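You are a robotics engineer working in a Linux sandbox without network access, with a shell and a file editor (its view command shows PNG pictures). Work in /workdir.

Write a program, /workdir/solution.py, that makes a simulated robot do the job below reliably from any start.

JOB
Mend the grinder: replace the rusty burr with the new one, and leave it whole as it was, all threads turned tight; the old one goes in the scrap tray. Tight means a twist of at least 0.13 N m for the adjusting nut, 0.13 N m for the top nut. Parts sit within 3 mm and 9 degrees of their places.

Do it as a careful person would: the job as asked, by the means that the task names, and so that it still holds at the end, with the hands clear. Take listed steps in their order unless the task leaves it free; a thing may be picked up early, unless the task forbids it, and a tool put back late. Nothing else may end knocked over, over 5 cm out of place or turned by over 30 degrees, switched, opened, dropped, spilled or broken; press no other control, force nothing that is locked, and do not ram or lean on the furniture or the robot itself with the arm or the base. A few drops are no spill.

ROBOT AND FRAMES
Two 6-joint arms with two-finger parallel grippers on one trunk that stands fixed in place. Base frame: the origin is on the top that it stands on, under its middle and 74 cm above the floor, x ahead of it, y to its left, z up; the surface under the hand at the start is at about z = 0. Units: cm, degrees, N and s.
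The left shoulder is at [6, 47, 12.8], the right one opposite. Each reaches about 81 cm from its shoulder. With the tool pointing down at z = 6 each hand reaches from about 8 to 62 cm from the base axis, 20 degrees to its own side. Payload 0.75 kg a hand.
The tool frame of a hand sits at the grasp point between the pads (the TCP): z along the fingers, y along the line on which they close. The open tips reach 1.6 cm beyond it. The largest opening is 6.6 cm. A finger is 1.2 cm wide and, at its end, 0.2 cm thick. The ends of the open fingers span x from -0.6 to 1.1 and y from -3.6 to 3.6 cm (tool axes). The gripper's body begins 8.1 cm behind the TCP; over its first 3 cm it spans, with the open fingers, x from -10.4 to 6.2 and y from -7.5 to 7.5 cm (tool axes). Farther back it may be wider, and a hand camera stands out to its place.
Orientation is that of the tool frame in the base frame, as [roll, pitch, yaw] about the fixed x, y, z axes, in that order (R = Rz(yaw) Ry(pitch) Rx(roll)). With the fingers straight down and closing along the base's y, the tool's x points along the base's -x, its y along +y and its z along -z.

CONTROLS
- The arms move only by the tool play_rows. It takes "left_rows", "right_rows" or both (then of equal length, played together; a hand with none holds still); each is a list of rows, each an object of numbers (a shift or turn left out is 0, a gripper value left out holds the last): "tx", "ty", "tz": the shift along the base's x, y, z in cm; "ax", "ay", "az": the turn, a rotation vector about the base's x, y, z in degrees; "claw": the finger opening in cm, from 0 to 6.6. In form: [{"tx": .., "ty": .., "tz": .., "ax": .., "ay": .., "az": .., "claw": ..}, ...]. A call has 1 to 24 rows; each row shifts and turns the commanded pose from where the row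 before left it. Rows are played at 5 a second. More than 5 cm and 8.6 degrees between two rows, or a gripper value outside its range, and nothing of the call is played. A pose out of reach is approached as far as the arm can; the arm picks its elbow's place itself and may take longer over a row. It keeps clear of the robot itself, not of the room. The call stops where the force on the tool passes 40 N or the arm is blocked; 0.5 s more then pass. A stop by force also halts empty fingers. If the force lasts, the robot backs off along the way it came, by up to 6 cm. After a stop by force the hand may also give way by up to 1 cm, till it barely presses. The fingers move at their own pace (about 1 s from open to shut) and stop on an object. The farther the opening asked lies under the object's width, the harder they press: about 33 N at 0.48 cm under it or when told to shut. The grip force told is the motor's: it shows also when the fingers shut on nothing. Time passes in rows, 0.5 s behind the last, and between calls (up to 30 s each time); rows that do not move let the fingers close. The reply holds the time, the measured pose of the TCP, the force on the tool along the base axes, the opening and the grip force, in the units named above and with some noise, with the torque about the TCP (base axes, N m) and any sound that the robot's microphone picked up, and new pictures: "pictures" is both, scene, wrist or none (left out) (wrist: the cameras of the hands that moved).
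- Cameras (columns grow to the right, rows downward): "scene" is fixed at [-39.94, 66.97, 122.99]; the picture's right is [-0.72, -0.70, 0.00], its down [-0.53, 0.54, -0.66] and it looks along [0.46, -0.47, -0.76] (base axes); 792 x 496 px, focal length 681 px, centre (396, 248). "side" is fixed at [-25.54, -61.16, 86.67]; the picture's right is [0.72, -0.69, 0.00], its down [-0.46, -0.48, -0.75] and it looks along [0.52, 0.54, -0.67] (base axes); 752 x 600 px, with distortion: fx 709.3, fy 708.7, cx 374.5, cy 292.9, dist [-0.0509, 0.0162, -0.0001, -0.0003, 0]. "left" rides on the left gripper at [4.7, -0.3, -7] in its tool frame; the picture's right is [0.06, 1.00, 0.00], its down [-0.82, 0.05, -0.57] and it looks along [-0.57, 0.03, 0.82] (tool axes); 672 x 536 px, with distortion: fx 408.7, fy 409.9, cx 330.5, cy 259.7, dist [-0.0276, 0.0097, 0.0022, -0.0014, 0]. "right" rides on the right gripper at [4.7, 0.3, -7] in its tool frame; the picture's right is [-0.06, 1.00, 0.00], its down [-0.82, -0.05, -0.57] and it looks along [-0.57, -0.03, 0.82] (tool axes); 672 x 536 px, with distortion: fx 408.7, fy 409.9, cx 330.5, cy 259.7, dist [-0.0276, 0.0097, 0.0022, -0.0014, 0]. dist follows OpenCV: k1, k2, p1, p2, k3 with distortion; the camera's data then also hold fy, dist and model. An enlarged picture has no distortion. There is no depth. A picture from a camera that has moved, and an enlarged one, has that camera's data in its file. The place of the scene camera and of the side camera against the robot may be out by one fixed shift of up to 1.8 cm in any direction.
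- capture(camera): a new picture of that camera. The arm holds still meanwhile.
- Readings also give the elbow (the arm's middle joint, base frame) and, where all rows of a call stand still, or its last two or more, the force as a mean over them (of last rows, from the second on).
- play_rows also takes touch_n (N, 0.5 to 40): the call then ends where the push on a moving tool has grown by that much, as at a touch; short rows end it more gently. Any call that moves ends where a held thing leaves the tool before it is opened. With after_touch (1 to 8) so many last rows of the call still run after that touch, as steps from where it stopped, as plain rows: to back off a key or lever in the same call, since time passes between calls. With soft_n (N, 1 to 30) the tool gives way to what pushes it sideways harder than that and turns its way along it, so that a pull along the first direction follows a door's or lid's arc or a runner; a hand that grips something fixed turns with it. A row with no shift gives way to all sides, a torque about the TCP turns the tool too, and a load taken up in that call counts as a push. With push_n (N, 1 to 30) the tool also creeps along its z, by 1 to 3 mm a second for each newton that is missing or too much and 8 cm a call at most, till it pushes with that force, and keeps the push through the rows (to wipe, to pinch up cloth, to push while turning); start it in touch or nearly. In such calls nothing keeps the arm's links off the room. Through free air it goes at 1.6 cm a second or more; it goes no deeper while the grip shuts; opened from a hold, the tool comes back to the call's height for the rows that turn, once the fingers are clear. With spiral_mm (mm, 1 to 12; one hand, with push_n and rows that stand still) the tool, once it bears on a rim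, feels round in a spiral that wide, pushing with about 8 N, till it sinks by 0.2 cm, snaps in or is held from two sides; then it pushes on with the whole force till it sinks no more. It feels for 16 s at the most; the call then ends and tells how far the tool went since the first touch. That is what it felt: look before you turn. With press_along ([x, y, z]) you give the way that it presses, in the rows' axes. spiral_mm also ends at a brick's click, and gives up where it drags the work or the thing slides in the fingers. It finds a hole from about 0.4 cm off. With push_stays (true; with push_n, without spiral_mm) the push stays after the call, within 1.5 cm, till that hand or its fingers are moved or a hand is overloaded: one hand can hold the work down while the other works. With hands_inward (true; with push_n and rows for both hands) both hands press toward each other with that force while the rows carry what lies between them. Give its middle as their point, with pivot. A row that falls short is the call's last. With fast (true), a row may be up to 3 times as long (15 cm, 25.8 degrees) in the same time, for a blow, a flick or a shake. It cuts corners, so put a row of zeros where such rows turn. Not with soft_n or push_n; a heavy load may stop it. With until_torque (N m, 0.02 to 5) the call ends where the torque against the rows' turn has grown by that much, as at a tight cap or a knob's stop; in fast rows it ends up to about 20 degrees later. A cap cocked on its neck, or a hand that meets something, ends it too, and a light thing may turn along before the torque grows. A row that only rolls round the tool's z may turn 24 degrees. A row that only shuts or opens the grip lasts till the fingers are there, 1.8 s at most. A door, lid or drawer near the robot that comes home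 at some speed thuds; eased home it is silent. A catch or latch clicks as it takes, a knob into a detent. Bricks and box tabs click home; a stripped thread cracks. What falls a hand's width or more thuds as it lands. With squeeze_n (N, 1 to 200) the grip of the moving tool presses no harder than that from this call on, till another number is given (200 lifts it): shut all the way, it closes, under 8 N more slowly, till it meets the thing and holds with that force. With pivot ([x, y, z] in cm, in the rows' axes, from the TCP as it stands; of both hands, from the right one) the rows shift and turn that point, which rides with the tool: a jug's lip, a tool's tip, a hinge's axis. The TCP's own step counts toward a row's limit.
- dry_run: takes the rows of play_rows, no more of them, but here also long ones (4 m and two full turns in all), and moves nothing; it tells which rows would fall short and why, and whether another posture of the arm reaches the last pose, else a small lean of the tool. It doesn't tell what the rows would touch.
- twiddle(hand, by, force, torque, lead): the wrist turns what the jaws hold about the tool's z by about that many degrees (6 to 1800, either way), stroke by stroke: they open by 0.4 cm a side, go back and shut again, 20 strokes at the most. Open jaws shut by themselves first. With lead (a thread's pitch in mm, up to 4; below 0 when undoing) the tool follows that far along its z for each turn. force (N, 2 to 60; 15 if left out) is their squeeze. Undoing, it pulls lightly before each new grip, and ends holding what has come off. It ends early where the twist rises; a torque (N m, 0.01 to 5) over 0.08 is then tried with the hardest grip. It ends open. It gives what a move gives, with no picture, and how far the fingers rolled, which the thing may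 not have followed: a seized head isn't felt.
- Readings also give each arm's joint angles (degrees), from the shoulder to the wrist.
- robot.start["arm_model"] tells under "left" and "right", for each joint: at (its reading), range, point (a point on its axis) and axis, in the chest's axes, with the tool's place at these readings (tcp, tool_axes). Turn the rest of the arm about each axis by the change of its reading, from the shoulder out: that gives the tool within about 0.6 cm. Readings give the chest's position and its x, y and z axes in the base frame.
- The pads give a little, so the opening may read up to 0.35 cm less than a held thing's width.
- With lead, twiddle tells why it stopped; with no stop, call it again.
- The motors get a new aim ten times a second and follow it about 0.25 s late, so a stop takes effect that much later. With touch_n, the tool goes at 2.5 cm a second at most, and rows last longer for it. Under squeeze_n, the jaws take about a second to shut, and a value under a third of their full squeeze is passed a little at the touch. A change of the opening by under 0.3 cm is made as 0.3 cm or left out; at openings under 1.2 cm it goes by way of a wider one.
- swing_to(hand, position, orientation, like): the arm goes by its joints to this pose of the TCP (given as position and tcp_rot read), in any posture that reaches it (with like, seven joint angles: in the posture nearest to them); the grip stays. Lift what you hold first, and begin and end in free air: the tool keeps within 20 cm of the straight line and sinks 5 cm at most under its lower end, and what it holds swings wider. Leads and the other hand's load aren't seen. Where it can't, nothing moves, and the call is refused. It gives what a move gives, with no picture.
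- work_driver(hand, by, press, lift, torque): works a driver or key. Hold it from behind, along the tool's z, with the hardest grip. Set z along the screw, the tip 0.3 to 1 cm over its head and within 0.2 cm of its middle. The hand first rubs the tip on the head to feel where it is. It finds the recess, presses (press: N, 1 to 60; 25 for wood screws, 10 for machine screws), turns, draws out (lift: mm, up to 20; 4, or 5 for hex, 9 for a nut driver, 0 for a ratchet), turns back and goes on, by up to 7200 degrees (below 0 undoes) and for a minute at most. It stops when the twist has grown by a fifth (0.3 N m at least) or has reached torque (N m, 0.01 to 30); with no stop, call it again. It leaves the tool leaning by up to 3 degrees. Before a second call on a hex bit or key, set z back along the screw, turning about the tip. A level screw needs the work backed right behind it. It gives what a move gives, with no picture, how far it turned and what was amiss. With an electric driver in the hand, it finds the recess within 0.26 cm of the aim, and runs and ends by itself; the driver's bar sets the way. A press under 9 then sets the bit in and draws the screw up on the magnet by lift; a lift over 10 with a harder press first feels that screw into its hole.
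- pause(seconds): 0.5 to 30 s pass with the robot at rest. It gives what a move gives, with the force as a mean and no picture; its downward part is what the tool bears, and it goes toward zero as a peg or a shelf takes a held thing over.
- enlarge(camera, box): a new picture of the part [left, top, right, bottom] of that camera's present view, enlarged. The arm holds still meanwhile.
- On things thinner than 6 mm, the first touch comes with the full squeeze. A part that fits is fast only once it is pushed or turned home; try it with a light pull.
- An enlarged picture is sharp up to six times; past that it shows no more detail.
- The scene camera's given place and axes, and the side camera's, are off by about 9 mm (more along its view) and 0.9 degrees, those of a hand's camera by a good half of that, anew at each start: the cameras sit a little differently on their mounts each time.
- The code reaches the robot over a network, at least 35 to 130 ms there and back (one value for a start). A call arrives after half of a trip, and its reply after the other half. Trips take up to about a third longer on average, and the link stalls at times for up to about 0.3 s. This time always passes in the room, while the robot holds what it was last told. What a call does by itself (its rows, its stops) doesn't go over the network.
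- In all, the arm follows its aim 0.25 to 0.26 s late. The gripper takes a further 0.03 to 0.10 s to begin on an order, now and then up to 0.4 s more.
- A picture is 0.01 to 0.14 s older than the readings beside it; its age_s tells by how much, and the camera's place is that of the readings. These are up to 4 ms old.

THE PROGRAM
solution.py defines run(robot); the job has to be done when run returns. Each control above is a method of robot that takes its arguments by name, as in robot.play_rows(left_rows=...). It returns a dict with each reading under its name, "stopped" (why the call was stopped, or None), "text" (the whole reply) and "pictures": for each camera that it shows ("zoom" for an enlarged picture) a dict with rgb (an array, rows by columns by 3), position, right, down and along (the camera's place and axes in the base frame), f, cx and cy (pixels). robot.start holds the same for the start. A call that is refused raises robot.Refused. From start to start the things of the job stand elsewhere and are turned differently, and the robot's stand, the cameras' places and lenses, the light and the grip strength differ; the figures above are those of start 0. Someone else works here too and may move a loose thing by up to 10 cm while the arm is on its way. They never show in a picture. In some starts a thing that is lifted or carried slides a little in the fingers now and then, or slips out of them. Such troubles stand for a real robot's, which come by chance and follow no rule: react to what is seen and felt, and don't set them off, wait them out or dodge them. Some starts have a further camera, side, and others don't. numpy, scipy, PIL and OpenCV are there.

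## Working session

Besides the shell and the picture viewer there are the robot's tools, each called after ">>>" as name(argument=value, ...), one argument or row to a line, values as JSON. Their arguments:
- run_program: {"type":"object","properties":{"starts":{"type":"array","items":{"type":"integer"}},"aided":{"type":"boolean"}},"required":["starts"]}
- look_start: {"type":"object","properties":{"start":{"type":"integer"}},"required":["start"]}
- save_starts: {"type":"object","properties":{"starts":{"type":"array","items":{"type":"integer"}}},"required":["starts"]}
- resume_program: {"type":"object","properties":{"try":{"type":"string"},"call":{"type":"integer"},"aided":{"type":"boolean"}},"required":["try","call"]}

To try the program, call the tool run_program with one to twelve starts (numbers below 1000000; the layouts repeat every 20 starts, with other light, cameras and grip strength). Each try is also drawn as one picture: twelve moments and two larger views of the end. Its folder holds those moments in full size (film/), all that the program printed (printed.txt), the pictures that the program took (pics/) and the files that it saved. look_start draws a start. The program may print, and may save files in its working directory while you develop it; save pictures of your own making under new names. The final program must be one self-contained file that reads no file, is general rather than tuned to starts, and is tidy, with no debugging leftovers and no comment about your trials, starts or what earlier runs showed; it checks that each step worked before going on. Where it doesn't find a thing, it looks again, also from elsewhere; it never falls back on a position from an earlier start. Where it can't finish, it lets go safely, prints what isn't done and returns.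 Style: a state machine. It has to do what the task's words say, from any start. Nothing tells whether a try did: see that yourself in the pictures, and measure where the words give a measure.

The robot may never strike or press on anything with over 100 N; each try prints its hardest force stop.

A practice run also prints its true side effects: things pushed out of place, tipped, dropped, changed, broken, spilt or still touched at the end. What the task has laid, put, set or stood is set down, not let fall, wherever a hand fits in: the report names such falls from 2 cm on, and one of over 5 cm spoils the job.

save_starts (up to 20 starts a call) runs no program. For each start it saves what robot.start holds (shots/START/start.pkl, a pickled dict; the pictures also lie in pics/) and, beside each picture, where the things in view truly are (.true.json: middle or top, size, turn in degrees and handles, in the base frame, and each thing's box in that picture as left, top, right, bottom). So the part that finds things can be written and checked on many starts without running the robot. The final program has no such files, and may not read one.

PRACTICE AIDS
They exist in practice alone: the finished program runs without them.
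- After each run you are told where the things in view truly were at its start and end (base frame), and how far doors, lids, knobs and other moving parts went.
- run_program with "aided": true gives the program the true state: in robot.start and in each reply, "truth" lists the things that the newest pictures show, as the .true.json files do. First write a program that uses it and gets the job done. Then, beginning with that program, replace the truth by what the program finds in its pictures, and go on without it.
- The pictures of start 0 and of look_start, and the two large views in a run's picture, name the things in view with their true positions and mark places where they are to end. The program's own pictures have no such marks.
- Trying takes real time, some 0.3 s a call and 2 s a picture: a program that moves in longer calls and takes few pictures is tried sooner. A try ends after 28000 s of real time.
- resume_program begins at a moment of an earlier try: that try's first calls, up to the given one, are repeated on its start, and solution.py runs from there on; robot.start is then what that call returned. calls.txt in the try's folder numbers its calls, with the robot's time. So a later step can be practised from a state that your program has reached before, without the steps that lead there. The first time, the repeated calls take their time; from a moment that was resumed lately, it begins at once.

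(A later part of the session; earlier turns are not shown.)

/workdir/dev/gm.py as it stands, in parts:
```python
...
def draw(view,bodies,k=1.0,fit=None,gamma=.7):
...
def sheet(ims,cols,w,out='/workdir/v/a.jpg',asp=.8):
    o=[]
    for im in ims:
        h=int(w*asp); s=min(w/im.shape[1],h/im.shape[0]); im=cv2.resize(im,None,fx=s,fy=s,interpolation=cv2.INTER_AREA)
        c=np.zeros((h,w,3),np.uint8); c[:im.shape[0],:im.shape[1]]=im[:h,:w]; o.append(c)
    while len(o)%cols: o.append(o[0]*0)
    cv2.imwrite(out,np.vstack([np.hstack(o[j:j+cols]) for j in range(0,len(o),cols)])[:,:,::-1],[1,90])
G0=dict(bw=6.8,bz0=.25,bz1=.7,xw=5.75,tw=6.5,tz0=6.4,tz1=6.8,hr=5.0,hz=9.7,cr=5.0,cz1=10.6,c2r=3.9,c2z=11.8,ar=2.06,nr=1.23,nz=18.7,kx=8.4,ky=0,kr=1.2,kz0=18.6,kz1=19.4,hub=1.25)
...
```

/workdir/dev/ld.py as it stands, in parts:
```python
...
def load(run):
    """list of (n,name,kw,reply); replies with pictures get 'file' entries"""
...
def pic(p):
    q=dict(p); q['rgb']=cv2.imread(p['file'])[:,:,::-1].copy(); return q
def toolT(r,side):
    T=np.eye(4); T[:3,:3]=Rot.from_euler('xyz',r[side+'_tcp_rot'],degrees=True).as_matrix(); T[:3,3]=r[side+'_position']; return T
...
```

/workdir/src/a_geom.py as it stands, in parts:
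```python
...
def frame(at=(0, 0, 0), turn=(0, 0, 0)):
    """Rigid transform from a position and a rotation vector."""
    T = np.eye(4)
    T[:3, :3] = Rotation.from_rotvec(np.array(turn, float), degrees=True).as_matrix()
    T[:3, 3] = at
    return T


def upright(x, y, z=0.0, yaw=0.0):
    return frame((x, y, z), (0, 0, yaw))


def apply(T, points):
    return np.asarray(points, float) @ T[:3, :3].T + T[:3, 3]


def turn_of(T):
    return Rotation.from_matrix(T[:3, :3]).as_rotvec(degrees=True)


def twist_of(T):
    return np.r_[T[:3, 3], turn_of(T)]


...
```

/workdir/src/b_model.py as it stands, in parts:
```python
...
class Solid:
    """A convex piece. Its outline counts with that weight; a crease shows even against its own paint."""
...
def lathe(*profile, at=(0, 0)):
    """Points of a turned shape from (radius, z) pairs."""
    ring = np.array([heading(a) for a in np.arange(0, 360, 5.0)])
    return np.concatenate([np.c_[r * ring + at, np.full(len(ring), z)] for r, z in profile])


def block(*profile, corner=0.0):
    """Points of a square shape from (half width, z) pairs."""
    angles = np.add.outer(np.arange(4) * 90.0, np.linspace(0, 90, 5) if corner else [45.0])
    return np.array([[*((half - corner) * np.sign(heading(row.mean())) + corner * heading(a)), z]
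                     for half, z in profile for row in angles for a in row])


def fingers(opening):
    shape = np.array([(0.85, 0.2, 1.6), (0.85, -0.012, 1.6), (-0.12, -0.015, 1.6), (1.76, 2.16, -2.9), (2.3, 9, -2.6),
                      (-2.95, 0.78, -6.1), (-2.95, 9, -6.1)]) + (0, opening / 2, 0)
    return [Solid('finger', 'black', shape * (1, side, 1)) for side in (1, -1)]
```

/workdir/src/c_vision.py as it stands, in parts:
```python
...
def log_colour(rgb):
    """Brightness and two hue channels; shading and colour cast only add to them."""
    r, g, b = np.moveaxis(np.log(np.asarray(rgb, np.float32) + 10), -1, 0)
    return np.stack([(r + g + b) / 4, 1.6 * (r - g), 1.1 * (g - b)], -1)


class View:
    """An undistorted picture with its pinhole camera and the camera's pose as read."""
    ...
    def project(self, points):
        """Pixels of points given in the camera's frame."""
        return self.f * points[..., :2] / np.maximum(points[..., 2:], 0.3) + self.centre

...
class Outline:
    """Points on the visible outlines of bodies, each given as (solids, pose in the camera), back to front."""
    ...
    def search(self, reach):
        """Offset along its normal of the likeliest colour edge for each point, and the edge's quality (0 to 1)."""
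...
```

View /workdir/v/a.jpg

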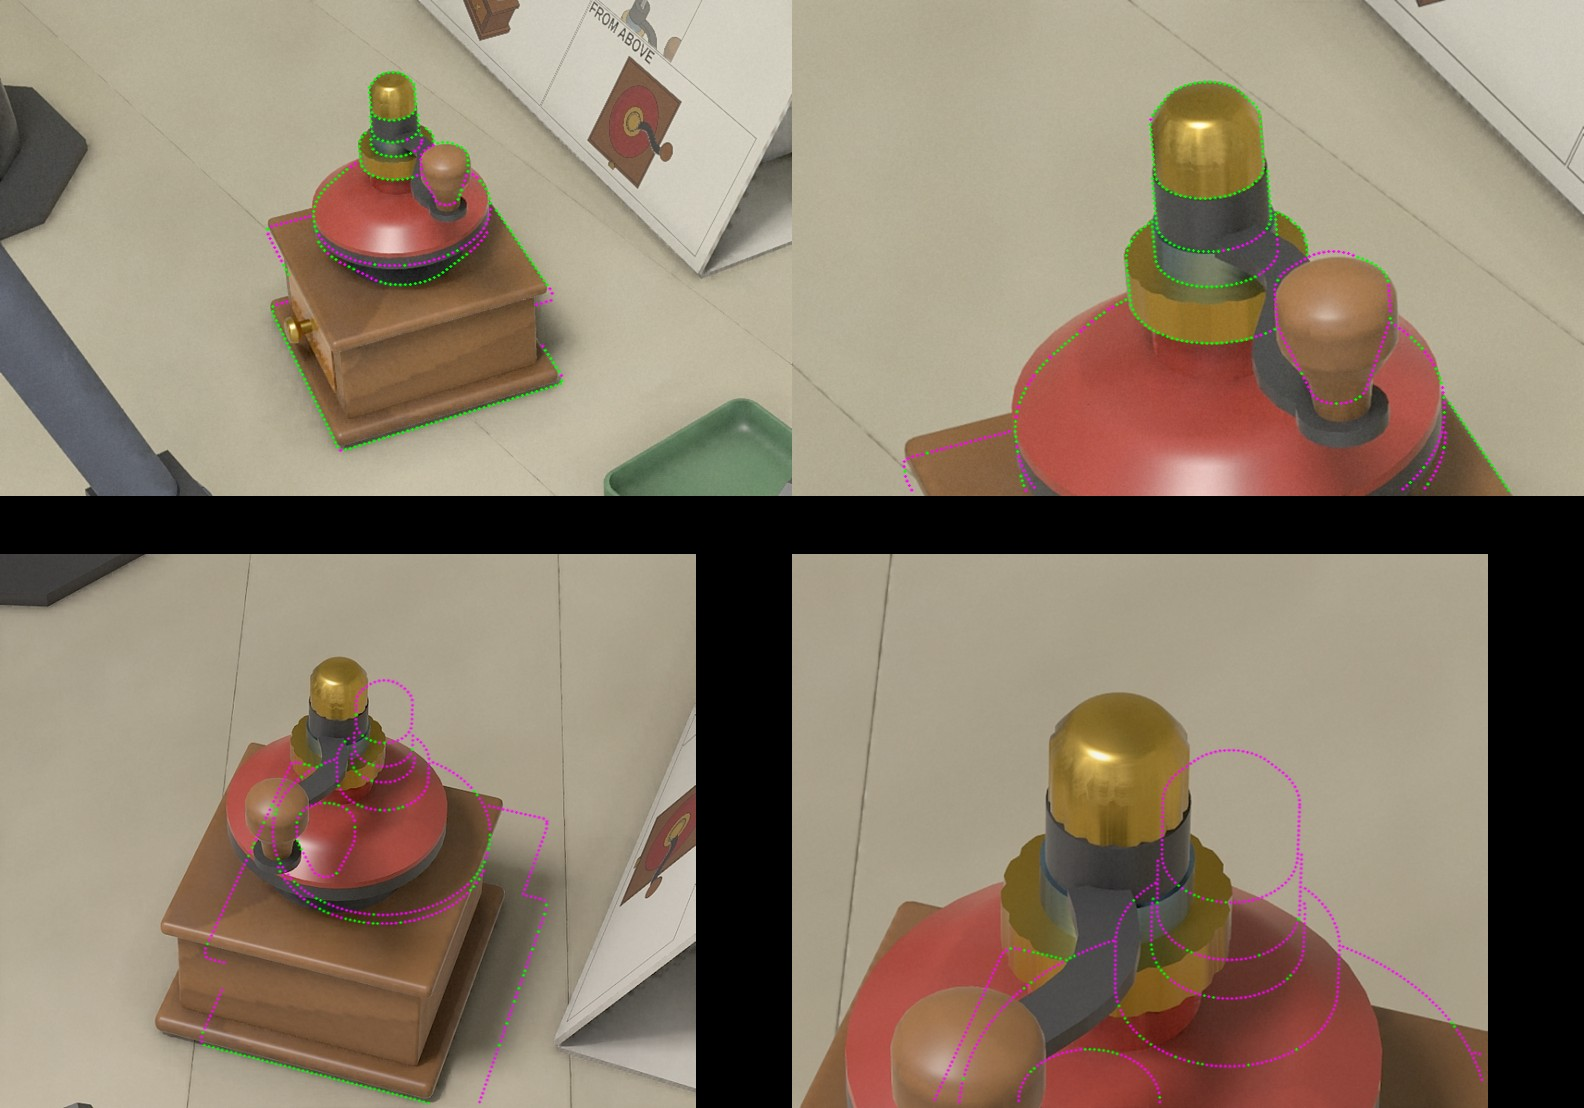

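```bash
cd /workdir; cat > dev/shape.py <<'E'
from gm import *
NOM={'left':(( 4.686,-0.295,-6.985),(-35.149,-0.04,86.582)),'right':((4.735,0.109,-6.998),(-35.052,0.019,93.402))}
def nominal(side):
    M=np.eye(4); M[:3,3]=NOM[side][0]; M[:3,:3]=Rot.from_euler('xyz',NOM[side][1],degrees=True).as_matrix(); return M
def mv(M,d):
    N=M.copy(); N[:3,3]+=d[:3]; N[:3,:3]=Rot.from_rotvec(d[3:],degrees=True).as_matrix()@M[:3,:3]; return N
MT={'004_start3':mv(nominal('left'),np.array([-0.389,0.005,0.168,0.153,-0.159,-0.584])),'004_start5':mv(nominal('left'),np.array([0.092,0.22,0.289,-0.584,0.446,-0.238]))}
def coarse(v,m,P,before=(),R=70):
    """shift that best overlays the model's paints on the picture"""
    o=Outline(v,[(m,P),*before],traced=[]); c=log_colour(cv2.GaussianBlur(v.rgb,(0,0),2))
    red=np.clip((c[...,1]/1.6-c[...,2]/1.1-.15)/.3,0,1); brass=np.clip((c[...,2]-.7)/.3,0,1)
    sc=0
    for paint,im in(('red',red),('brass',brass)):
        t=np.isin(o.layers,[k+1 for k,(b,s) in enumerate(o.solids) if s.paint==paint]).astype(np.float32)
        sc=sc+cv2.matchTemplate(cv2.copyMakeBorder(im.astype(np.float32)-.4,R,R,R,R,cv2.BORDER_CONSTANT,value=0),t,cv2.TM_CCORR)
    j,i=np.unravel_index(sc.argmax(),sc.shape); q=apply(P,[0,0,14]); u=v.project(q)
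    a=np.r_[(u-v.centre)/v.f,1]; b=np.r_[(u+[i-R,j-R]-v.centre)/v.f,1]; a/=norm(a); b/=norm(b)
    return frame(turn=np.degrees(np.cross(a,b)))@P
def bundle(views,model,g,free,its=(8,5,4,3)):
    """views: dict(v,P,before); joint fit of shape parameters and poses"""
    for reach in its:
        m=model(g); data=[]
        for w in views:
            f=Fit(w['v'],m,w['P'],w.get('spread',[.5,.5,.5,2,2,2]),reach,before=w['before']); w['P']=f.pose; w['fit']=f
            o=Outline(w['v'],[(m,f.pose),*w['before']],traced=[0]); off,q=o.search(reach*max(1,w['v'].f/2000)); data.append((o,o.pixels+off[:,None]*o.normal,q))
        def pts(g,o):
            m=model(g); base=np.cumsum([0]+[len(s.points) for s in m]); A=np.concatenate([s.points for s in m]); r=o.rows; k=base[r[:,0].astype(int)]
            return A[k+r[:,8].astype(int)]*(1-r[:,10:11])+A[k+r[:,9].astype(int)]*r[:,10:11]
        def res(g,w,d,x):
            o,t,q=d; return np.sum((w['v'].project(apply(w['P']@frame(x[:3],x[3:]),pts(g,o)))-t)*o.normal,1)
        n=len(free); N=n+6*len(views); Js=[]; r0=[]; W=[]
        for k,(w,d) in enumerate(zip(views,data)):
            r=res(g,w,d,np.zeros(6)); J=np.zeros((len(r),N))
            for i,p in enumerate(free): J[:,i]=(res({**g,p:g[p]+1e-3},w,d,np.zeros(6))-r)/1e-3
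            for i in range(6): J[:,n+6*k+i]=(res(g,w,d,np.eye(6)[i]*1e-3)-r)/1e-3
            Js.append(J); r0.append(r); W.append(d[2]*d[0].weight)
        J=np.concatenate(Js); r0=np.concatenate(r0); W=np.concatenate(W); x=np.zeros(N)
        pri=np.r_[np.full(n,.3),np.concatenate([w.get('spread',[.5,.5,.5,2,2,2]) for w in views])]**-2.
        for s in np.array([.7,.5,.4,.3,.25,.2])*reach:
            ww=W/(1+((r0+J@x)/s)**2)/4; H=J.T@(ww[:,None]*J)+np.diag(pri); x=-np.linalg.solve(H,J.T@(ww*r0))
        g={**g,**{p:round(g[p]+x[i],3) for i,p in enumerate(free)}}
        for k,w in enumerate(views): w['P']=w['P']@frame(x[n+6*k:n+6*k+3],x[n+6*k+3:n+6*k+6])
        print(reach,np.mean([w['fit'].support for w in views]).round(3),flush=True)
    sd=np.sqrt(np.diag(inv(H))); print(' '.join(f'{p}={g[p]}({sd[i]:.2f})' for i,p in enumerate(free)))
    return g
if __name__=='__main__':
    g={**G0,'cz0':10.8,'cz1':11.0,'c2z':12.1,'hz':10.1,'tw':6.4,'tz0':6.8,'tz1':7.1,'kr':1.25,'c3r':3.,'c3z':12.5,'nr2':.9,'nz2':19.15,'kr2':.8,'kz2':19.8}
    def model(g):
        g=type('G',(),g)
        return [Solid('foot','wood',block((g.bw,g.bz0),(g.bw,g.bz1),corner=.25)),
            Solid('box','wood',block((g.xw,.9),(g.xw,6.2)),0),
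            Solid('plate','wood',block((g.tw,g.tz0),(g.tw,g.tz1),corner=.25)),
            Solid('throat','iron',lathe((3,7.2),(4.8,10.)),0),
            Solid('hopper','iron',lathe((g.hr,g.hz),(g.hr,g.cz0))),
            Solid('cover','red',lathe((g.cr,g.cz0),(g.cr,g.cz1),(g.c2r,g.c2z),(g.c3r,g.c3z))),
            Solid('hub','red',lathe((g.hub,12.6),(g.hub,14)),0),
            Solid('adj','brass',lathe((g.ar,14),(g.ar,15.1))),
            Solid('collar','blue',lathe((1.4,15.1),(1.4,16))),
            Solid('crankhub','iron',lathe((1.3,16),(1.3,17.4))),
            Solid('arm','iron',lathe((1,16.3),at=(1.8,.3)).tolist()+lathe((.8,16.6),at=(3.5,.6)).tolist(),0),
            Solid('arm','iron',lathe((1,16.3),at=(3.5,.3)).tolist()+lathe((1.2,16.6),at=(8.4,0)).tolist(),0),
            Solid('top','brass',lathe((g.nr,17.4),(g.nr,g.nz),(g.nr2,g.nz2),(.35,19.38))),
            Solid('knob','wood',lathe((g.kr,g.kz0),(g.kr,g.kz1),(g.kr2,g.kz2),at=(g.kx,g.ky)))]
    views=[]
    for run in MT:
        L=load('/workdir/runs/'+run); T={t['name']:t for t in L[0][3]['truth']}; c=T['top nut']; W=upright(*c['centre'][:2],0,c['yaw'])
        for n,name,kw,r in L:
            cam=kw.get('camera')
            if cam in('scene','side'):
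                v=View(pic(r['pictures']['zoom'])); 
                P=coarse(v,model(g),inv(v.read)@W,R=150) if n%2 else views[-1]['P']
                P=Fit(v,model(g),P,[1,1,1,.5,.5,1],12).pose
                views.append(dict(v=v,P=P,before=[],spread=[.3,.3,.3,.3,.3,.3],run=run,n=n,cam=cam))
            if cam=='left' and n>55 or n==5:
                v=View(pic(r['pictures']['left'])); Tt=toolT(r['state'],'left'); bf=[(fingers(6.6),inv(MT[run]))]
                P=coarse(v,model(g),inv(Tt@MT[run])@W,bf); P=Fit(v,model(g),P,[1,1,1,3,3,3],16,before=bf).pose
                views.append(dict(v=v,P=P,before=bf,run=run,n=n,cam=cam,tool=Tt,q=r['state']['left_joint angles'],W=W,F=r['state']['left_wrist_force'],M=r['state']['left_moment']))
    free=[k for k in g if k not in('hub','xw','cr','c2r','c3r','nr2','kr2')]
    g=bundle(views,model,g,free,(8,6,5,4,3,3))
    print([round(w['fit'].support,2) for w in views])
    sheet([draw(w['v'],None,1.3,w['fit']) for w in [views[i] for i in(1,3,4,6,15,22)]],2,792)
    pickle.dump([{k:x for k,x in w.items() if k not in('v','before','fit')}|{'sup':w['fit'].support,'info':w['fit'].information} for w in views],open('/workdir/dev/poses.pkl','wb'))
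E
cd dev; time python3 shape.py
```

```text
8 0.921
6 0.943
5 0.946
4 0.944
3 0.944
3 0.942
bw=6.705(0.01) bz0=0.096(0.03) bz1=1.009(0.04) tw=6.355(0.01) tz0=6.824(0.04) tz1=7.364(0.02) hr=5.008(0.01) hz=9.993(0.02) cz1=11.1(0.01) c2z=11.957(0.05) ar=2.092(0.00) nr=1.251(0.00) nz=18.628(0.02) kx=8.519(0.01) ky=-0.005(0.01) kr=1.272(0.00) kz0=18.156(0.01) kz1=19.322(0.01) cz0=10.79(0.01) c3z=12.5(0.30) nz2=19.174(0.01) kz2=19.734(0.01)
[0.91, 0.98, 0.97, 0.97, 0.97, 0.9, 0.96, 0.95, 0.95, 0.94, 0.93, 0.97, 0.97, 0.91, 0.9, 0.92, 0.93, 0.91, 0.93, 0.95, 0.93, 0.95, 0.93, 0.94, 0.99, 0.93, 0.99, 0.98, 0.98, 0.94, 0.97, 0.96, 0.93, 0.93, 0.94, 0.91, 0.9, 0.9, 0.9, 0.94, 0.91, 0.93, 0.92, 0.95, 0.95, 0.97, 0.93, 0.95, 0.96, 0.99]
real	0m54.542s
user	0m54.810s
sys	0m1.079s
```

View /workdir/v/a.jpg

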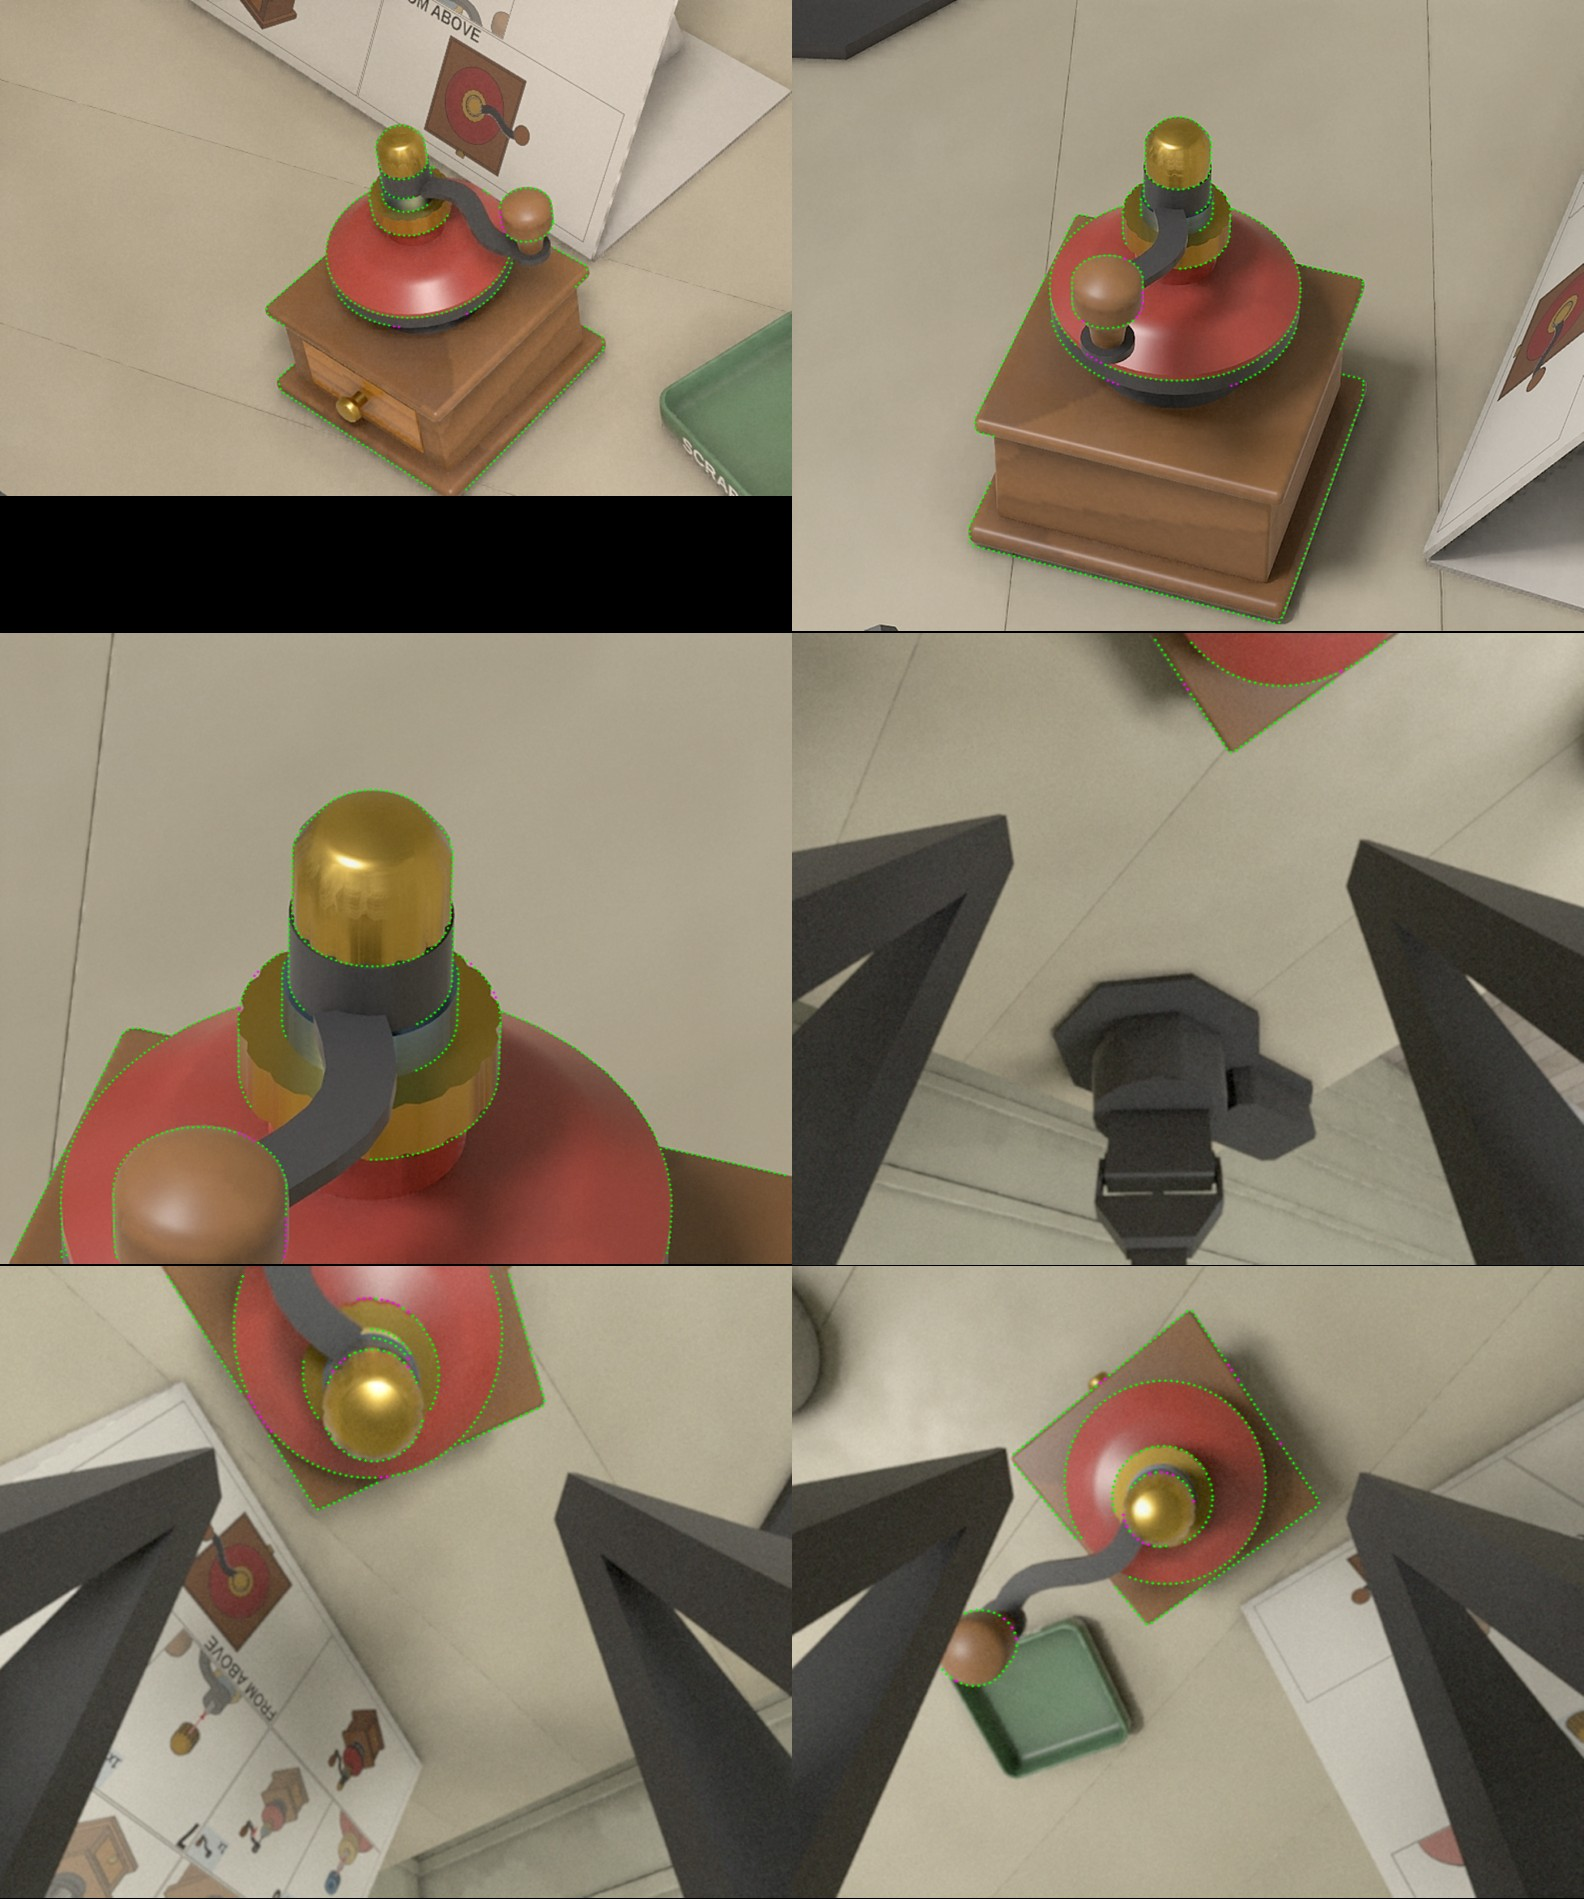

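```bash
cd /workdir/dev; cat > kin.py <<'E'
from shape import *
P=pickle.load(open('poses.pkl','rb'))
def fk(model,q,extra=None):
    T=np.eye(4); ax=[]
    for j in range(7):
        a=np.array(model['axis'][j]); p=np.array(model['point'][j])+[0,0,12.8]
        ax.append((apply(T,p),T[:3,:3]@a))
        if j!=2: T=T@frame(p)@frame(turn=a/norm(a)*(q[j]-model['at'][j]))@frame(-p)
    E=np.eye(4); u,_,v=np.linalg.svd(np.array(model['tool_axes']).T); E[:3,:3]=u@v; E[:3,3]=np.array(model['tcp'])+[0,0,12.8]
    return T@E,ax
if __name__=='__main__':
  for run in MT:
    L=load('/workdir/runs/'+run); am=L[0][3]['arm_model']['left']
    V=[w for w in P if w['run']==run and w['cam']=='left']
    for w in V:
        true=w['W']@inv(w['P'])@inv(MT[run]); w['true']=true
        print(w['n'],np.array(w['q']),'dp',(true[:3,3]-w['tool'][:3,3]).round(2),'dr',turn_of(true@inv(w['tool'])).round(2),'fk',twist_of(inv(fk(am,w['q'])[0])@w['tool']).round(2)[:3],'sd',np.sqrt(np.diag(inv(w['info']))).round(2)[[0,2,3,5]])
    def errs(x,w):
        T,ax=fk(am,w['q']); g=np.zeros(7)
        com=apply(T,[0,0,-12]); mid=(ax[3][0]+ax[5][0])/2
        for j in (1,3,4,5):
            g[j]=np.cross(com-ax[j][0],[0,0,-1])@ax[j][1]/30
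        dq=np.r_[x[0:2],0,x[2:6]]+np.array([0,x[6],0,x[7],x[8],x[9],0])*g
        D=fk(am,np.array(w['q'])+dq)[0]@inv(T)
        cam=D@w['tool']@mv(MT[run],x[10:16]); W=w['W']@upright(x[16],x[17],x[19],x[18])
        return twist_of(inv(w['P'])@inv(cam)@W)
    for name,sg in(('offsets',1e-3),('offsets+sag',5)):
        S=np.r_[[3]*6,[sg]*4,[.2]*3,[.2]*3,.05,.05,.5,.05]
        def f(x): return np.r_[np.concatenate([np.linalg.cholesky(inv(inv(w['info'])+np.diag([.03]*3+[.1]*3)**2)).T@errs(x,w) for w in V]),x/S]
        s=least_squares(f,np.zeros(20),loss='soft_l1'); print(name,s.x.round(2),s.cost)
        E=np.array([errs(s.x,w) for w in V]); print(np.median(abs(E),0))
    for w,e in zip(V,E):
        c=frame((0,0,-17))@frame(e[:3],e[3:])@frame((0,0,17)); print(w['n'],twist_of(c).round(2),w['F'],w['M'])
E
python3 kin.py
```

```text
5 [ 49.7 -23.8   0.   99.4   0.9 105.2 -40.1] dp [-0.29  0.44  0.3 ] dr [1.18 2.62 4.28] fk [-0.03  0.02 -0.01] sd [0.06 0.06 0.16 0.29]
58 [ 54.2   1.7   0.   83.    0.   97.2 174.5] dp [-0.    0.47 -0.32] dr [1.5  2.55 4.39] fk [ 0.03 -0.03 -0.01] sd [0.2  0.84 0.89 0.48]
61 [ 54.1   2.3   0.   82.2   0.1  97.2 174.5] dp [-0.05  0.32 -0.62] dr [2.18 2.74 4.48] fk [ 0.01  0.01 -0.01] sd [0.13 0.39 0.62 0.46]
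64 [ 53.8   2.4   0.   82.    0.2  97.2 174.5] dp [-0.01  0.39 -0.48] dr [1.75 2.68 4.32] fk [-0.03 -0.04  0.04] sd [0.13 0.41 0.61 0.45]
67 [ 53.1   2.7   0.   81.8   0.7  97.3 174.5] dp [ 0.01  0.51 -0.11] dr [1.25 2.44 4.38] fk [ 0.03 -0.01 -0.03] sd [0.1  0.34 0.49 0.37]
70 [ 52.7   2.7   0.   81.8   0.9  97.3 174.4] dp [-0.    0.48 -0.07] dr [1.17 2.45 4.28] fk [ 0.01 -0.03 -0.03] sd [0.11 0.38 0.56 0.42]
73 [ 52.2   2.7   0.   81.8   1.1  97.3 174.4] dp [-0.01  0.48 -0.03] dr [1.3  2.38 4.27] fk [ 0.02  0.01 -0.02] sd [0.1  0.31 0.54 0.42]
76 [ 51.8   2.8   0.   81.8   1.3  97.3 174.4] dp [-0.02  0.47  0.02] dr [1.28 2.26 4.4 ] fk [ 0.02 -0.01 -0.04] sd [0.09 0.28 0.53 0.41]
79 [ 51.3   2.8   0.   81.7   1.5  97.3 174.4] dp [-0.01  0.52 -0.  ] dr [0.99 2.38 4.29] fk [ 0.03 -0.01  0.  ] sd [0.08 0.27 0.46 0.36]
82 [59.3 13.3  0.  71.1 -0.1 96.4 50. ] dp [ 0.19  0.68 -0.1 ] dr [0.97 2.64 4.3 ] fk [-0.01  0.01 -0.08] sd [0.02 0.02 0.08 0.09]
85 [66.1  5.   0.  75.7 -0.2 99.4 56.8] dp [ 0.2   0.68 -0.1 ] dr [1.32 2.4  3.96] fk [-0.01  0.04  0.  ] sd [0.02 0.04 0.1  0.15]
88 [ 59.   12.1   0.   72.1  -0.1  96.  100.3] dp [ 0.17  0.61 -0.07] dr [1.17 2.59 4.18] fk [-0.01 -0.02 -0.  ] sd [0.02 0.02 0.07 0.15]
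91 [ 66.8  16.5   0.   59.8  -0.1 103.5 107.5] dp [ 0.3   0.71 -0.1 ] dr [1.5  2.39 4.02] fk [ 0.06 -0.01  0.01] sd [0.02 0.03 0.09 0.11]
94 [ 59.1  11.6   0.   72.8  -0.1  95.5 150.2] dp [ 0.22  0.6  -0.07] dr [1.36 2.69 4.16] fk [-0.01 -0.03  0.03] sd [0.03 0.03 0.08 0.17]
97 [ 62.6  26.6   0.   43.8   0.1 109.4 153.7] dp [ 0.29  0.68 -0.09] dr [1.48 2.41 3.39] fk [ 0.01 -0.01  0.04] sd [0.02 0.03 0.09 0.12]
100 [ 59.2  23.7   0.   51.2   4.7 108.  174.3] dp [0.27 0.64 0.03] dr [1.83 2.56 3.31] fk [0.02 0.03 0.02] sd [0.03 0.02 0.1  0.13]
103 [ 58.8  23.5   0.   51.5   4.9 107.9 174.3] dp [0.27 0.63 0.03] dr [1.77 2.55 3.39] fk [-0.01 -0.05 -0.01] sd [0.03 0.02 0.1  0.13]
106 [ 58.8 -23.6   0.  114.5   0.5  64.4  -0.3] dp [ 0.11  0.63 -0.3 ] dr [0.41 4.4  4.17] fk [-0.01  0.04  0.02] sd [0.02 0.02 0.11 0.16]
109 [ 58.9  26.5   0.   45.3   0.3 125.2  -0.2] dp [0.32 0.63 0.16] dr [1.79 1.78 3.65] fk [ 0.01  0.   -0.01] sd [0.02 0.03 0.1  0.12]
112 [ 82.8 -11.    0.  103.5 -23.2  76.9  66.7] dp [ 0.41  1.04 -0.5 ] dr [0.32 2.56 4.88] fk [-0.01  0.02  0.02] sd [0.02 0.02 0.23 0.22]
115 [ 52.9  27.5   0.   43.7  15.  124.8  41.9] dp [0.38 0.64 0.3 ] dr [2.28 2.15 2.95] fk [ 0.    0.02 -0.03] sd [0.02 0.03 0.11 0.12]
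offsets [-1.37  0.19  0.15  1.82  2.03  3.82 -0.    0.    0.    0.    0.04  0.02 -0.13  0.14 -0.05 -0.01 -0.06 -0.26  0.82  0.01] 37.436855611656405
[0.033 0.025 0.036 0.116 0.106 0.14 ]
offsets+sag [-1.51  0.84 -0.71  1.83  2.16  3.78 -0.26  0.46 -0.4  -0.07  0.04  0.03 -0.11  0.15 -0.07 -0.02 -0.05 -0.11  0.9  -0.  ] 35.394838883925054
[0.028 0.027 0.031 0.1   0.136 0.132]
5 [-0.1  -0.15  0.21  0.38  0.43  0.38] [1.6, -2.7, 3.7] [0.0, -0.06, -0.02]
58 [ 0.04 -0.1  -0.33  0.03  0.33  0.2 ] [-1.3, 0.7, -1.0] [0.13, 0.01, -0.02]
61 [ 0.09 -0.15 -0.7  -0.34  0.94  0.28] [-1.8, 2.8, -2.9] [-0.01, -0.08, -0.04]
64 [ 0.08 -0.11 -0.51 -0.14  0.56  0.13] [-2.4, 3.2, -2.6] [-0.02, -0.06, -0.05]
67 [ 0.01 -0.07 -0.1   0.25  0.17  0.23] [-1.0, 2.7, -1.9] [-0.06, -0.08, -0.03]
70 [ 0.06 -0.08 -0.05  0.28  0.1   0.13] [-2.0, 3.0, -1.2] [-0.06, -0.06, -0.02]
73 [ 0.03 -0.08 -0.03  0.32  0.26  0.13] [-1.1, 2.6, -1.4] [-0.02, -0.1, -0.01]
76 [ 0.03 -0.05  0.01  0.45  0.28  0.27] [-3.0, 3.0, -2.3] [-0.04, -0.05, -0.04]
79 [ 0.02 -0.07  0.02  0.44 -0.    0.17] [-2.5, 2.8, -1.3] [-0.06, -0.08, -0.03]
82 [ 0.    0.02 -0.04  0.03 -0.06  0.1 ] [3.2, -4.3, 1.7] [0.08, 0.11, 0.0]
85 [ 0.02  0.03 -0.02  0.14 -0.01 -0.12] [0.7, -0.8, -0.4] [-0.09, -0.05, -0.05]
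88 [ 0.02  0.01 -0.   -0.03  0.06 -0.01] [-2.4, 3.8, -1.3] [0.14, 0.04, 0.03]
91 [-0.03  0.03 -0.02 -0.03  0.03  0.08] [-0.9, 3.2, -1.3] [-0.13, -0.03, 0.0]
94 [ 0.    0.03  0.01 -0.11  0.08 -0.03] [2.9, -6.0, 1.6] [0.13, 0.04, -0.03]
97 [ 0.    0.03 -0.01 -0.02  0.06 -0.36] [-3.3, 6.8, -3.8] [-0.1, -0.04, 0.0]
100 [ 0.   -0.01  0.03 -0.1   0.14 -0.36] [3.9, -7.3, 2.9] [0.12, 0.01, -0.04]
103 [ 0.02  0.    0.03 -0.05  0.1  -0.29] [4.0, -6.9, 3.5] [0.13, 0.0, -0.02]
106 [-0.02 -0.03  0.08 -0.1   0.02  0.16] [0.9, -2.5, 1.7] [0.13, 0.01, -0.01]
109 [ 0.03  0.   -0.01 -0.04  0.18  0.  ] [-3.7, 6.3, -4.7] [-0.25, -0.19, 0.0]
112 [-0.12  0.01 -0.06 -0.06 -0.15 -0.03] [-0.2, -4.9, 1.3] [0.14, 0.02, 0.08]
115 [ 0.05  0.01  0.03 -0.07  0.25 -0.08] [-4.6, 5.7, -4.9] [-0.34, -0.27, 0.12]
5 [ 49.7 -23.7   0.   99.3   0.9 105.3 -39.9] dp [-0.31  0.03  0.32] dr [-0.19 -0.45  0.81] fk [-0.02 -0.   -0.02] sd [0.06 0.06 0.16 0.26]
58 [ 60.   -3.3   0.   89.1   0.   96.1 175.2] dp [-0.05  0.06  0.04] dr [-0.74 -0.1   0.72] fk [ 0.03  0.03 -0.02] sd [0.06 0.17 0.28 0.22]
61 [ 60.   -2.8   0.   88.5   0.   96.1 175.4] dp [-0.07  0.03  0.06] dr [-0.69 -0.11  0.62] fk [ 0.   -0.01 -0.02] sd [0.05 0.13 0.18 0.23]
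64 [ 59.4  -2.8   0.   88.4   0.5  96.  175.3] dp [-0.02  0.03  0.06] dr [-0.68  0.01  0.65] fk [-0.02 -0.02  0.01] sd [0.05 0.13 0.16 0.23]
67 [ 58.9  -2.6   0.   88.3   0.5  96.  175.3] dp [-0.03  0.04  0.09] dr [-0.72 -0.14  0.58] fk [-0.01  0.01 -0.04] sd [0.04 0.11 0.15 0.22]
70 [ 58.1  -2.6   0.   88.3   1.1  95.9 175.4] dp [-0.05  0.05  0.08] dr [-0.73 -0.06  0.61] fk [ 0.02 -0.01 -0.02] sd [0.04 0.1  0.14 0.21]
73 [ 57.8  -2.6   0.   88.1   1.1  95.9 175.2] dp [-0.03  0.02  0.07] dr [-0.67 -0.05  0.56] fk [-0.01  0.01  0.01] sd [0.04 0.1  0.13 0.22]
76 [ 57.3  -2.3   0.   87.8   1.3  96.  175.3] dp [-0.01  0.04  0.06] dr [-0.66 -0.1   0.59] fk [-0.    0.02  0.02] sd [0.04 0.1  0.11 0.21]
79 [ 56.9  -2.3   0.   87.8   1.4  96.  175.3] dp [-0.06 -0.01  0.09] dr [-0.55 -0.2   0.61] fk [ 0.   -0.01  0.02] sd [0.04 0.11 0.12 0.21]
82 [65.7  6.7  0.  79.5  0.4 94.2 49.7] dp [-0.03  0.01  0.11] dr [-0.97  0.05  0.48] fk [-0.04 -0.01 -0.03] sd [0.01 0.02 0.09 0.09]
85 [73.5 -0.5  0.  82.7 -0.3 98.2 57.6] dp [-0.06  0.05  0.16] dr [-0.92  0.16  0.41] fk [ 0.   -0.02 -0.04] sd [0.02 0.03 0.1  0.16]
88 [ 65.8   6.    0.   80.4  -0.2  93.8 100.3] dp [-0.03 -0.    0.11] dr [-0.92  0.02  0.47] fk [ 0.02 -0.04 -0.01] sd [0.02 0.02 0.07 0.13]
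91 [ 74.2   9.8   0.   69.4   0.2 100.7 108.5] dp [-0.02 -0.04  0.17] dr [-0.87 -0.05  0.65] fk [ 0.05 -0.    0.02] sd [0.02 0.03 0.09 0.12]
94 [ 66.    5.8   0.   80.8  -0.3  93.5 150.6] dp [-0.03 -0.01  0.13] dr [-0.77 -0.04  0.47] fk [-0.    0.02 -0.02] sd [0.02 0.02 0.07 0.16]
97 [ 69.6  19.    0.   55.9   0.2 105.2 153.9] dp [0.01 0.01 0.19] dr [-0.87  0.01  0.44] fk [0.   0.04 0.02] sd [0.02 0.03 0.08 0.1 ]
100 [ 65.5  16.9   0.   61.6   5.1 104.8 175.2] dp [-0.02 -0.02  0.16] dr [-0.67 -0.09  0.32] fk [ 0.    0.05 -0.02] sd [0.02 0.02 0.09 0.11]
103 [ 65.3  16.3   0.   62.4   5.1 104.2 175.3] dp [-0.03 -0.03  0.16] dr [-0.66 -0.11  0.22] fk [-0.02 -0.03  0.03] sd [0.02 0.02 0.09 0.11]
106 [ 65.8 -29.4   0.  119.    0.1  65.6  -0.1] dp [-0.09  0.03  0.15] dr [-0.86  0.22  0.48] fk [-0.01  0.01 -0.02] sd [0.03 0.02 0.1  0.16]
109 [ 65.9  22.    0.   52.8  -0.1 125.4   0. ] dp [-0.  -0.   0.1] dr [-0.7   0.04  0.44] fk [ 0.03 -0.03 -0.02] sd [0.02 0.03 0.11 0.12]
112 [ 91.7 -15.7   0.  108.  -23.7  78.2  68.8] dp [-0.06  0.03  0.15] dr [-1.    0.66  0.02] fk [0.01 0.03 0.01] sd [0.02 0.02 0.2  0.2 ]
115 [ 58.1  23.6   0.   50.9  16.9 125.7  40.2] dp [-0.04 -0.06  0.14] dr [-0.58  0.09  0.5 ] fk [-0.02  0.05  0.01] sd [0.02 0.03 0.14 0.15]
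offsets [-0.09 -0.37  0.23  0.31 -0.56  0.36  0.   -0.   -0.   -0.   -0.01 -0.02 -0.    0.09  0.03  0.    0.06  0.04 -0.08 -0.02] 27.178113726060108
[0.017 0.028 0.037 0.076 0.044 0.095]
offsets+sag [-0.09 -0.59  0.62  0.31 -0.72  0.38  0.09 -0.13 -0.41 -0.52 -0.01 -0.02 -0.08  0.09  0.03  0.    0.03  0.02 -0.05 -0.01] 25.96974327693563
[0.019 0.026 0.034 0.072 0.047 0.096]
5 [-0.17 -0.05  0.12  0.15  0.59  0.36] [2.5, -2.5, 2.6] [-0.1, -0.07, 0.0]
58 [-0.03  0.   -0.07 -0.1  -0.01  0.22] [-1.8, 2.8, -1.3] [0.09, 0.0, -0.03]
61 [-0.   -0.03 -0.05 -0.09  0.04  0.13] [-1.9, 3.4, -0.9] [0.06, -0.06, -0.02]
64 [-0.01  0.01 -0.05 -0.22  0.01  0.15] [-1.6, 2.1, -0.7] [0.13, 0.02, 0.03]
67 [-0.02  0.01 -0.03 -0.07  0.01  0.07] [-2.0, 2.9, -1.2] [0.11, 0.04, 0.02]
70 [-0.02 -0.02 -0.03 -0.15 -0.02  0.1 ] [-1.9, 2.6, -1.3] [0.15, 0.01, 0.02]
73 [-0.   -0.   -0.05 -0.18  0.03  0.05] [-0.9, 1.2, -1.2] [0.15, 0.05, 0.01]
76 [-0.03  0.01 -0.06 -0.14  0.05  0.07] [-0.4, 0.4, -0.4] [0.14, 0.02, 0.02]
79 [ 0.02 -0.01 -0.04 -0.07  0.17  0.1 ] [-0.3, -0.2, 0.5] [0.14, 0.07, -0.04]
82 [-0.02  0.03 -0.03  0.03 -0.13 -0.03] [1.7, -2.6, 1.2] [0.1, 0.08, 0.01]
85 [-0.04 -0.01  0.04  0.01 -0.07 -0.07] [0.2, -2.2, 0.3] [-0.1, -0.06, 0.02]
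88 [-0.   -0.   -0.04 -0.04 -0.07 -0.03] [-2.7, 2.9, -2.6] [-0.02, -0.05, 0.06]
91 [0.01 0.02 0.02 0.13 0.01 0.19] [-0.8, 1.0, -0.6] [-0.03, -0.05, 0.01]
94 [ 0.02 -0.01 -0.01 -0.06  0.03 -0.03] [1.1, -5.2, 1.9] [0.15, -0.01, -0.01]
97 [-0.    0.    0.   -0.03 -0.1  -0.  ] [-2.0, 5.4, -3.9] [-0.13, -0.06, -0.02]
100 [ 0.02  0.01 -0.01  0.    0.04 -0.19] [2.5, -6.5, 1.8] [0.08, 0.02, 0.0]
103 [ 0.02  0.01 -0.    0.01  0.06 -0.29] [3.3, -5.8, 3.6] [0.11, 0.07, -0.04]
106 [-0.02  0.01 -0.   -0.06  0.07  0.04] [0.9, -2.7, 1.3] [0.07, 0.07, -0.02]
109 [-0.01  0.03 -0.01 -0.03 -0.07 -0.  ] [-0.7, 1.6, 0.7] [0.07, 0.04, -0.03]
112 [ 0.03  0.01  0.06 -0.19 -0.16 -0.14] [0.2, -3.5, 2.2] [0.15, 0.05, 0.05]
115 [-0.   -0.01  0.   -0.09  0.02 -0.12] [-3.2, 5.3, -2.1] [-0.09, -0.06, 0.06]
```

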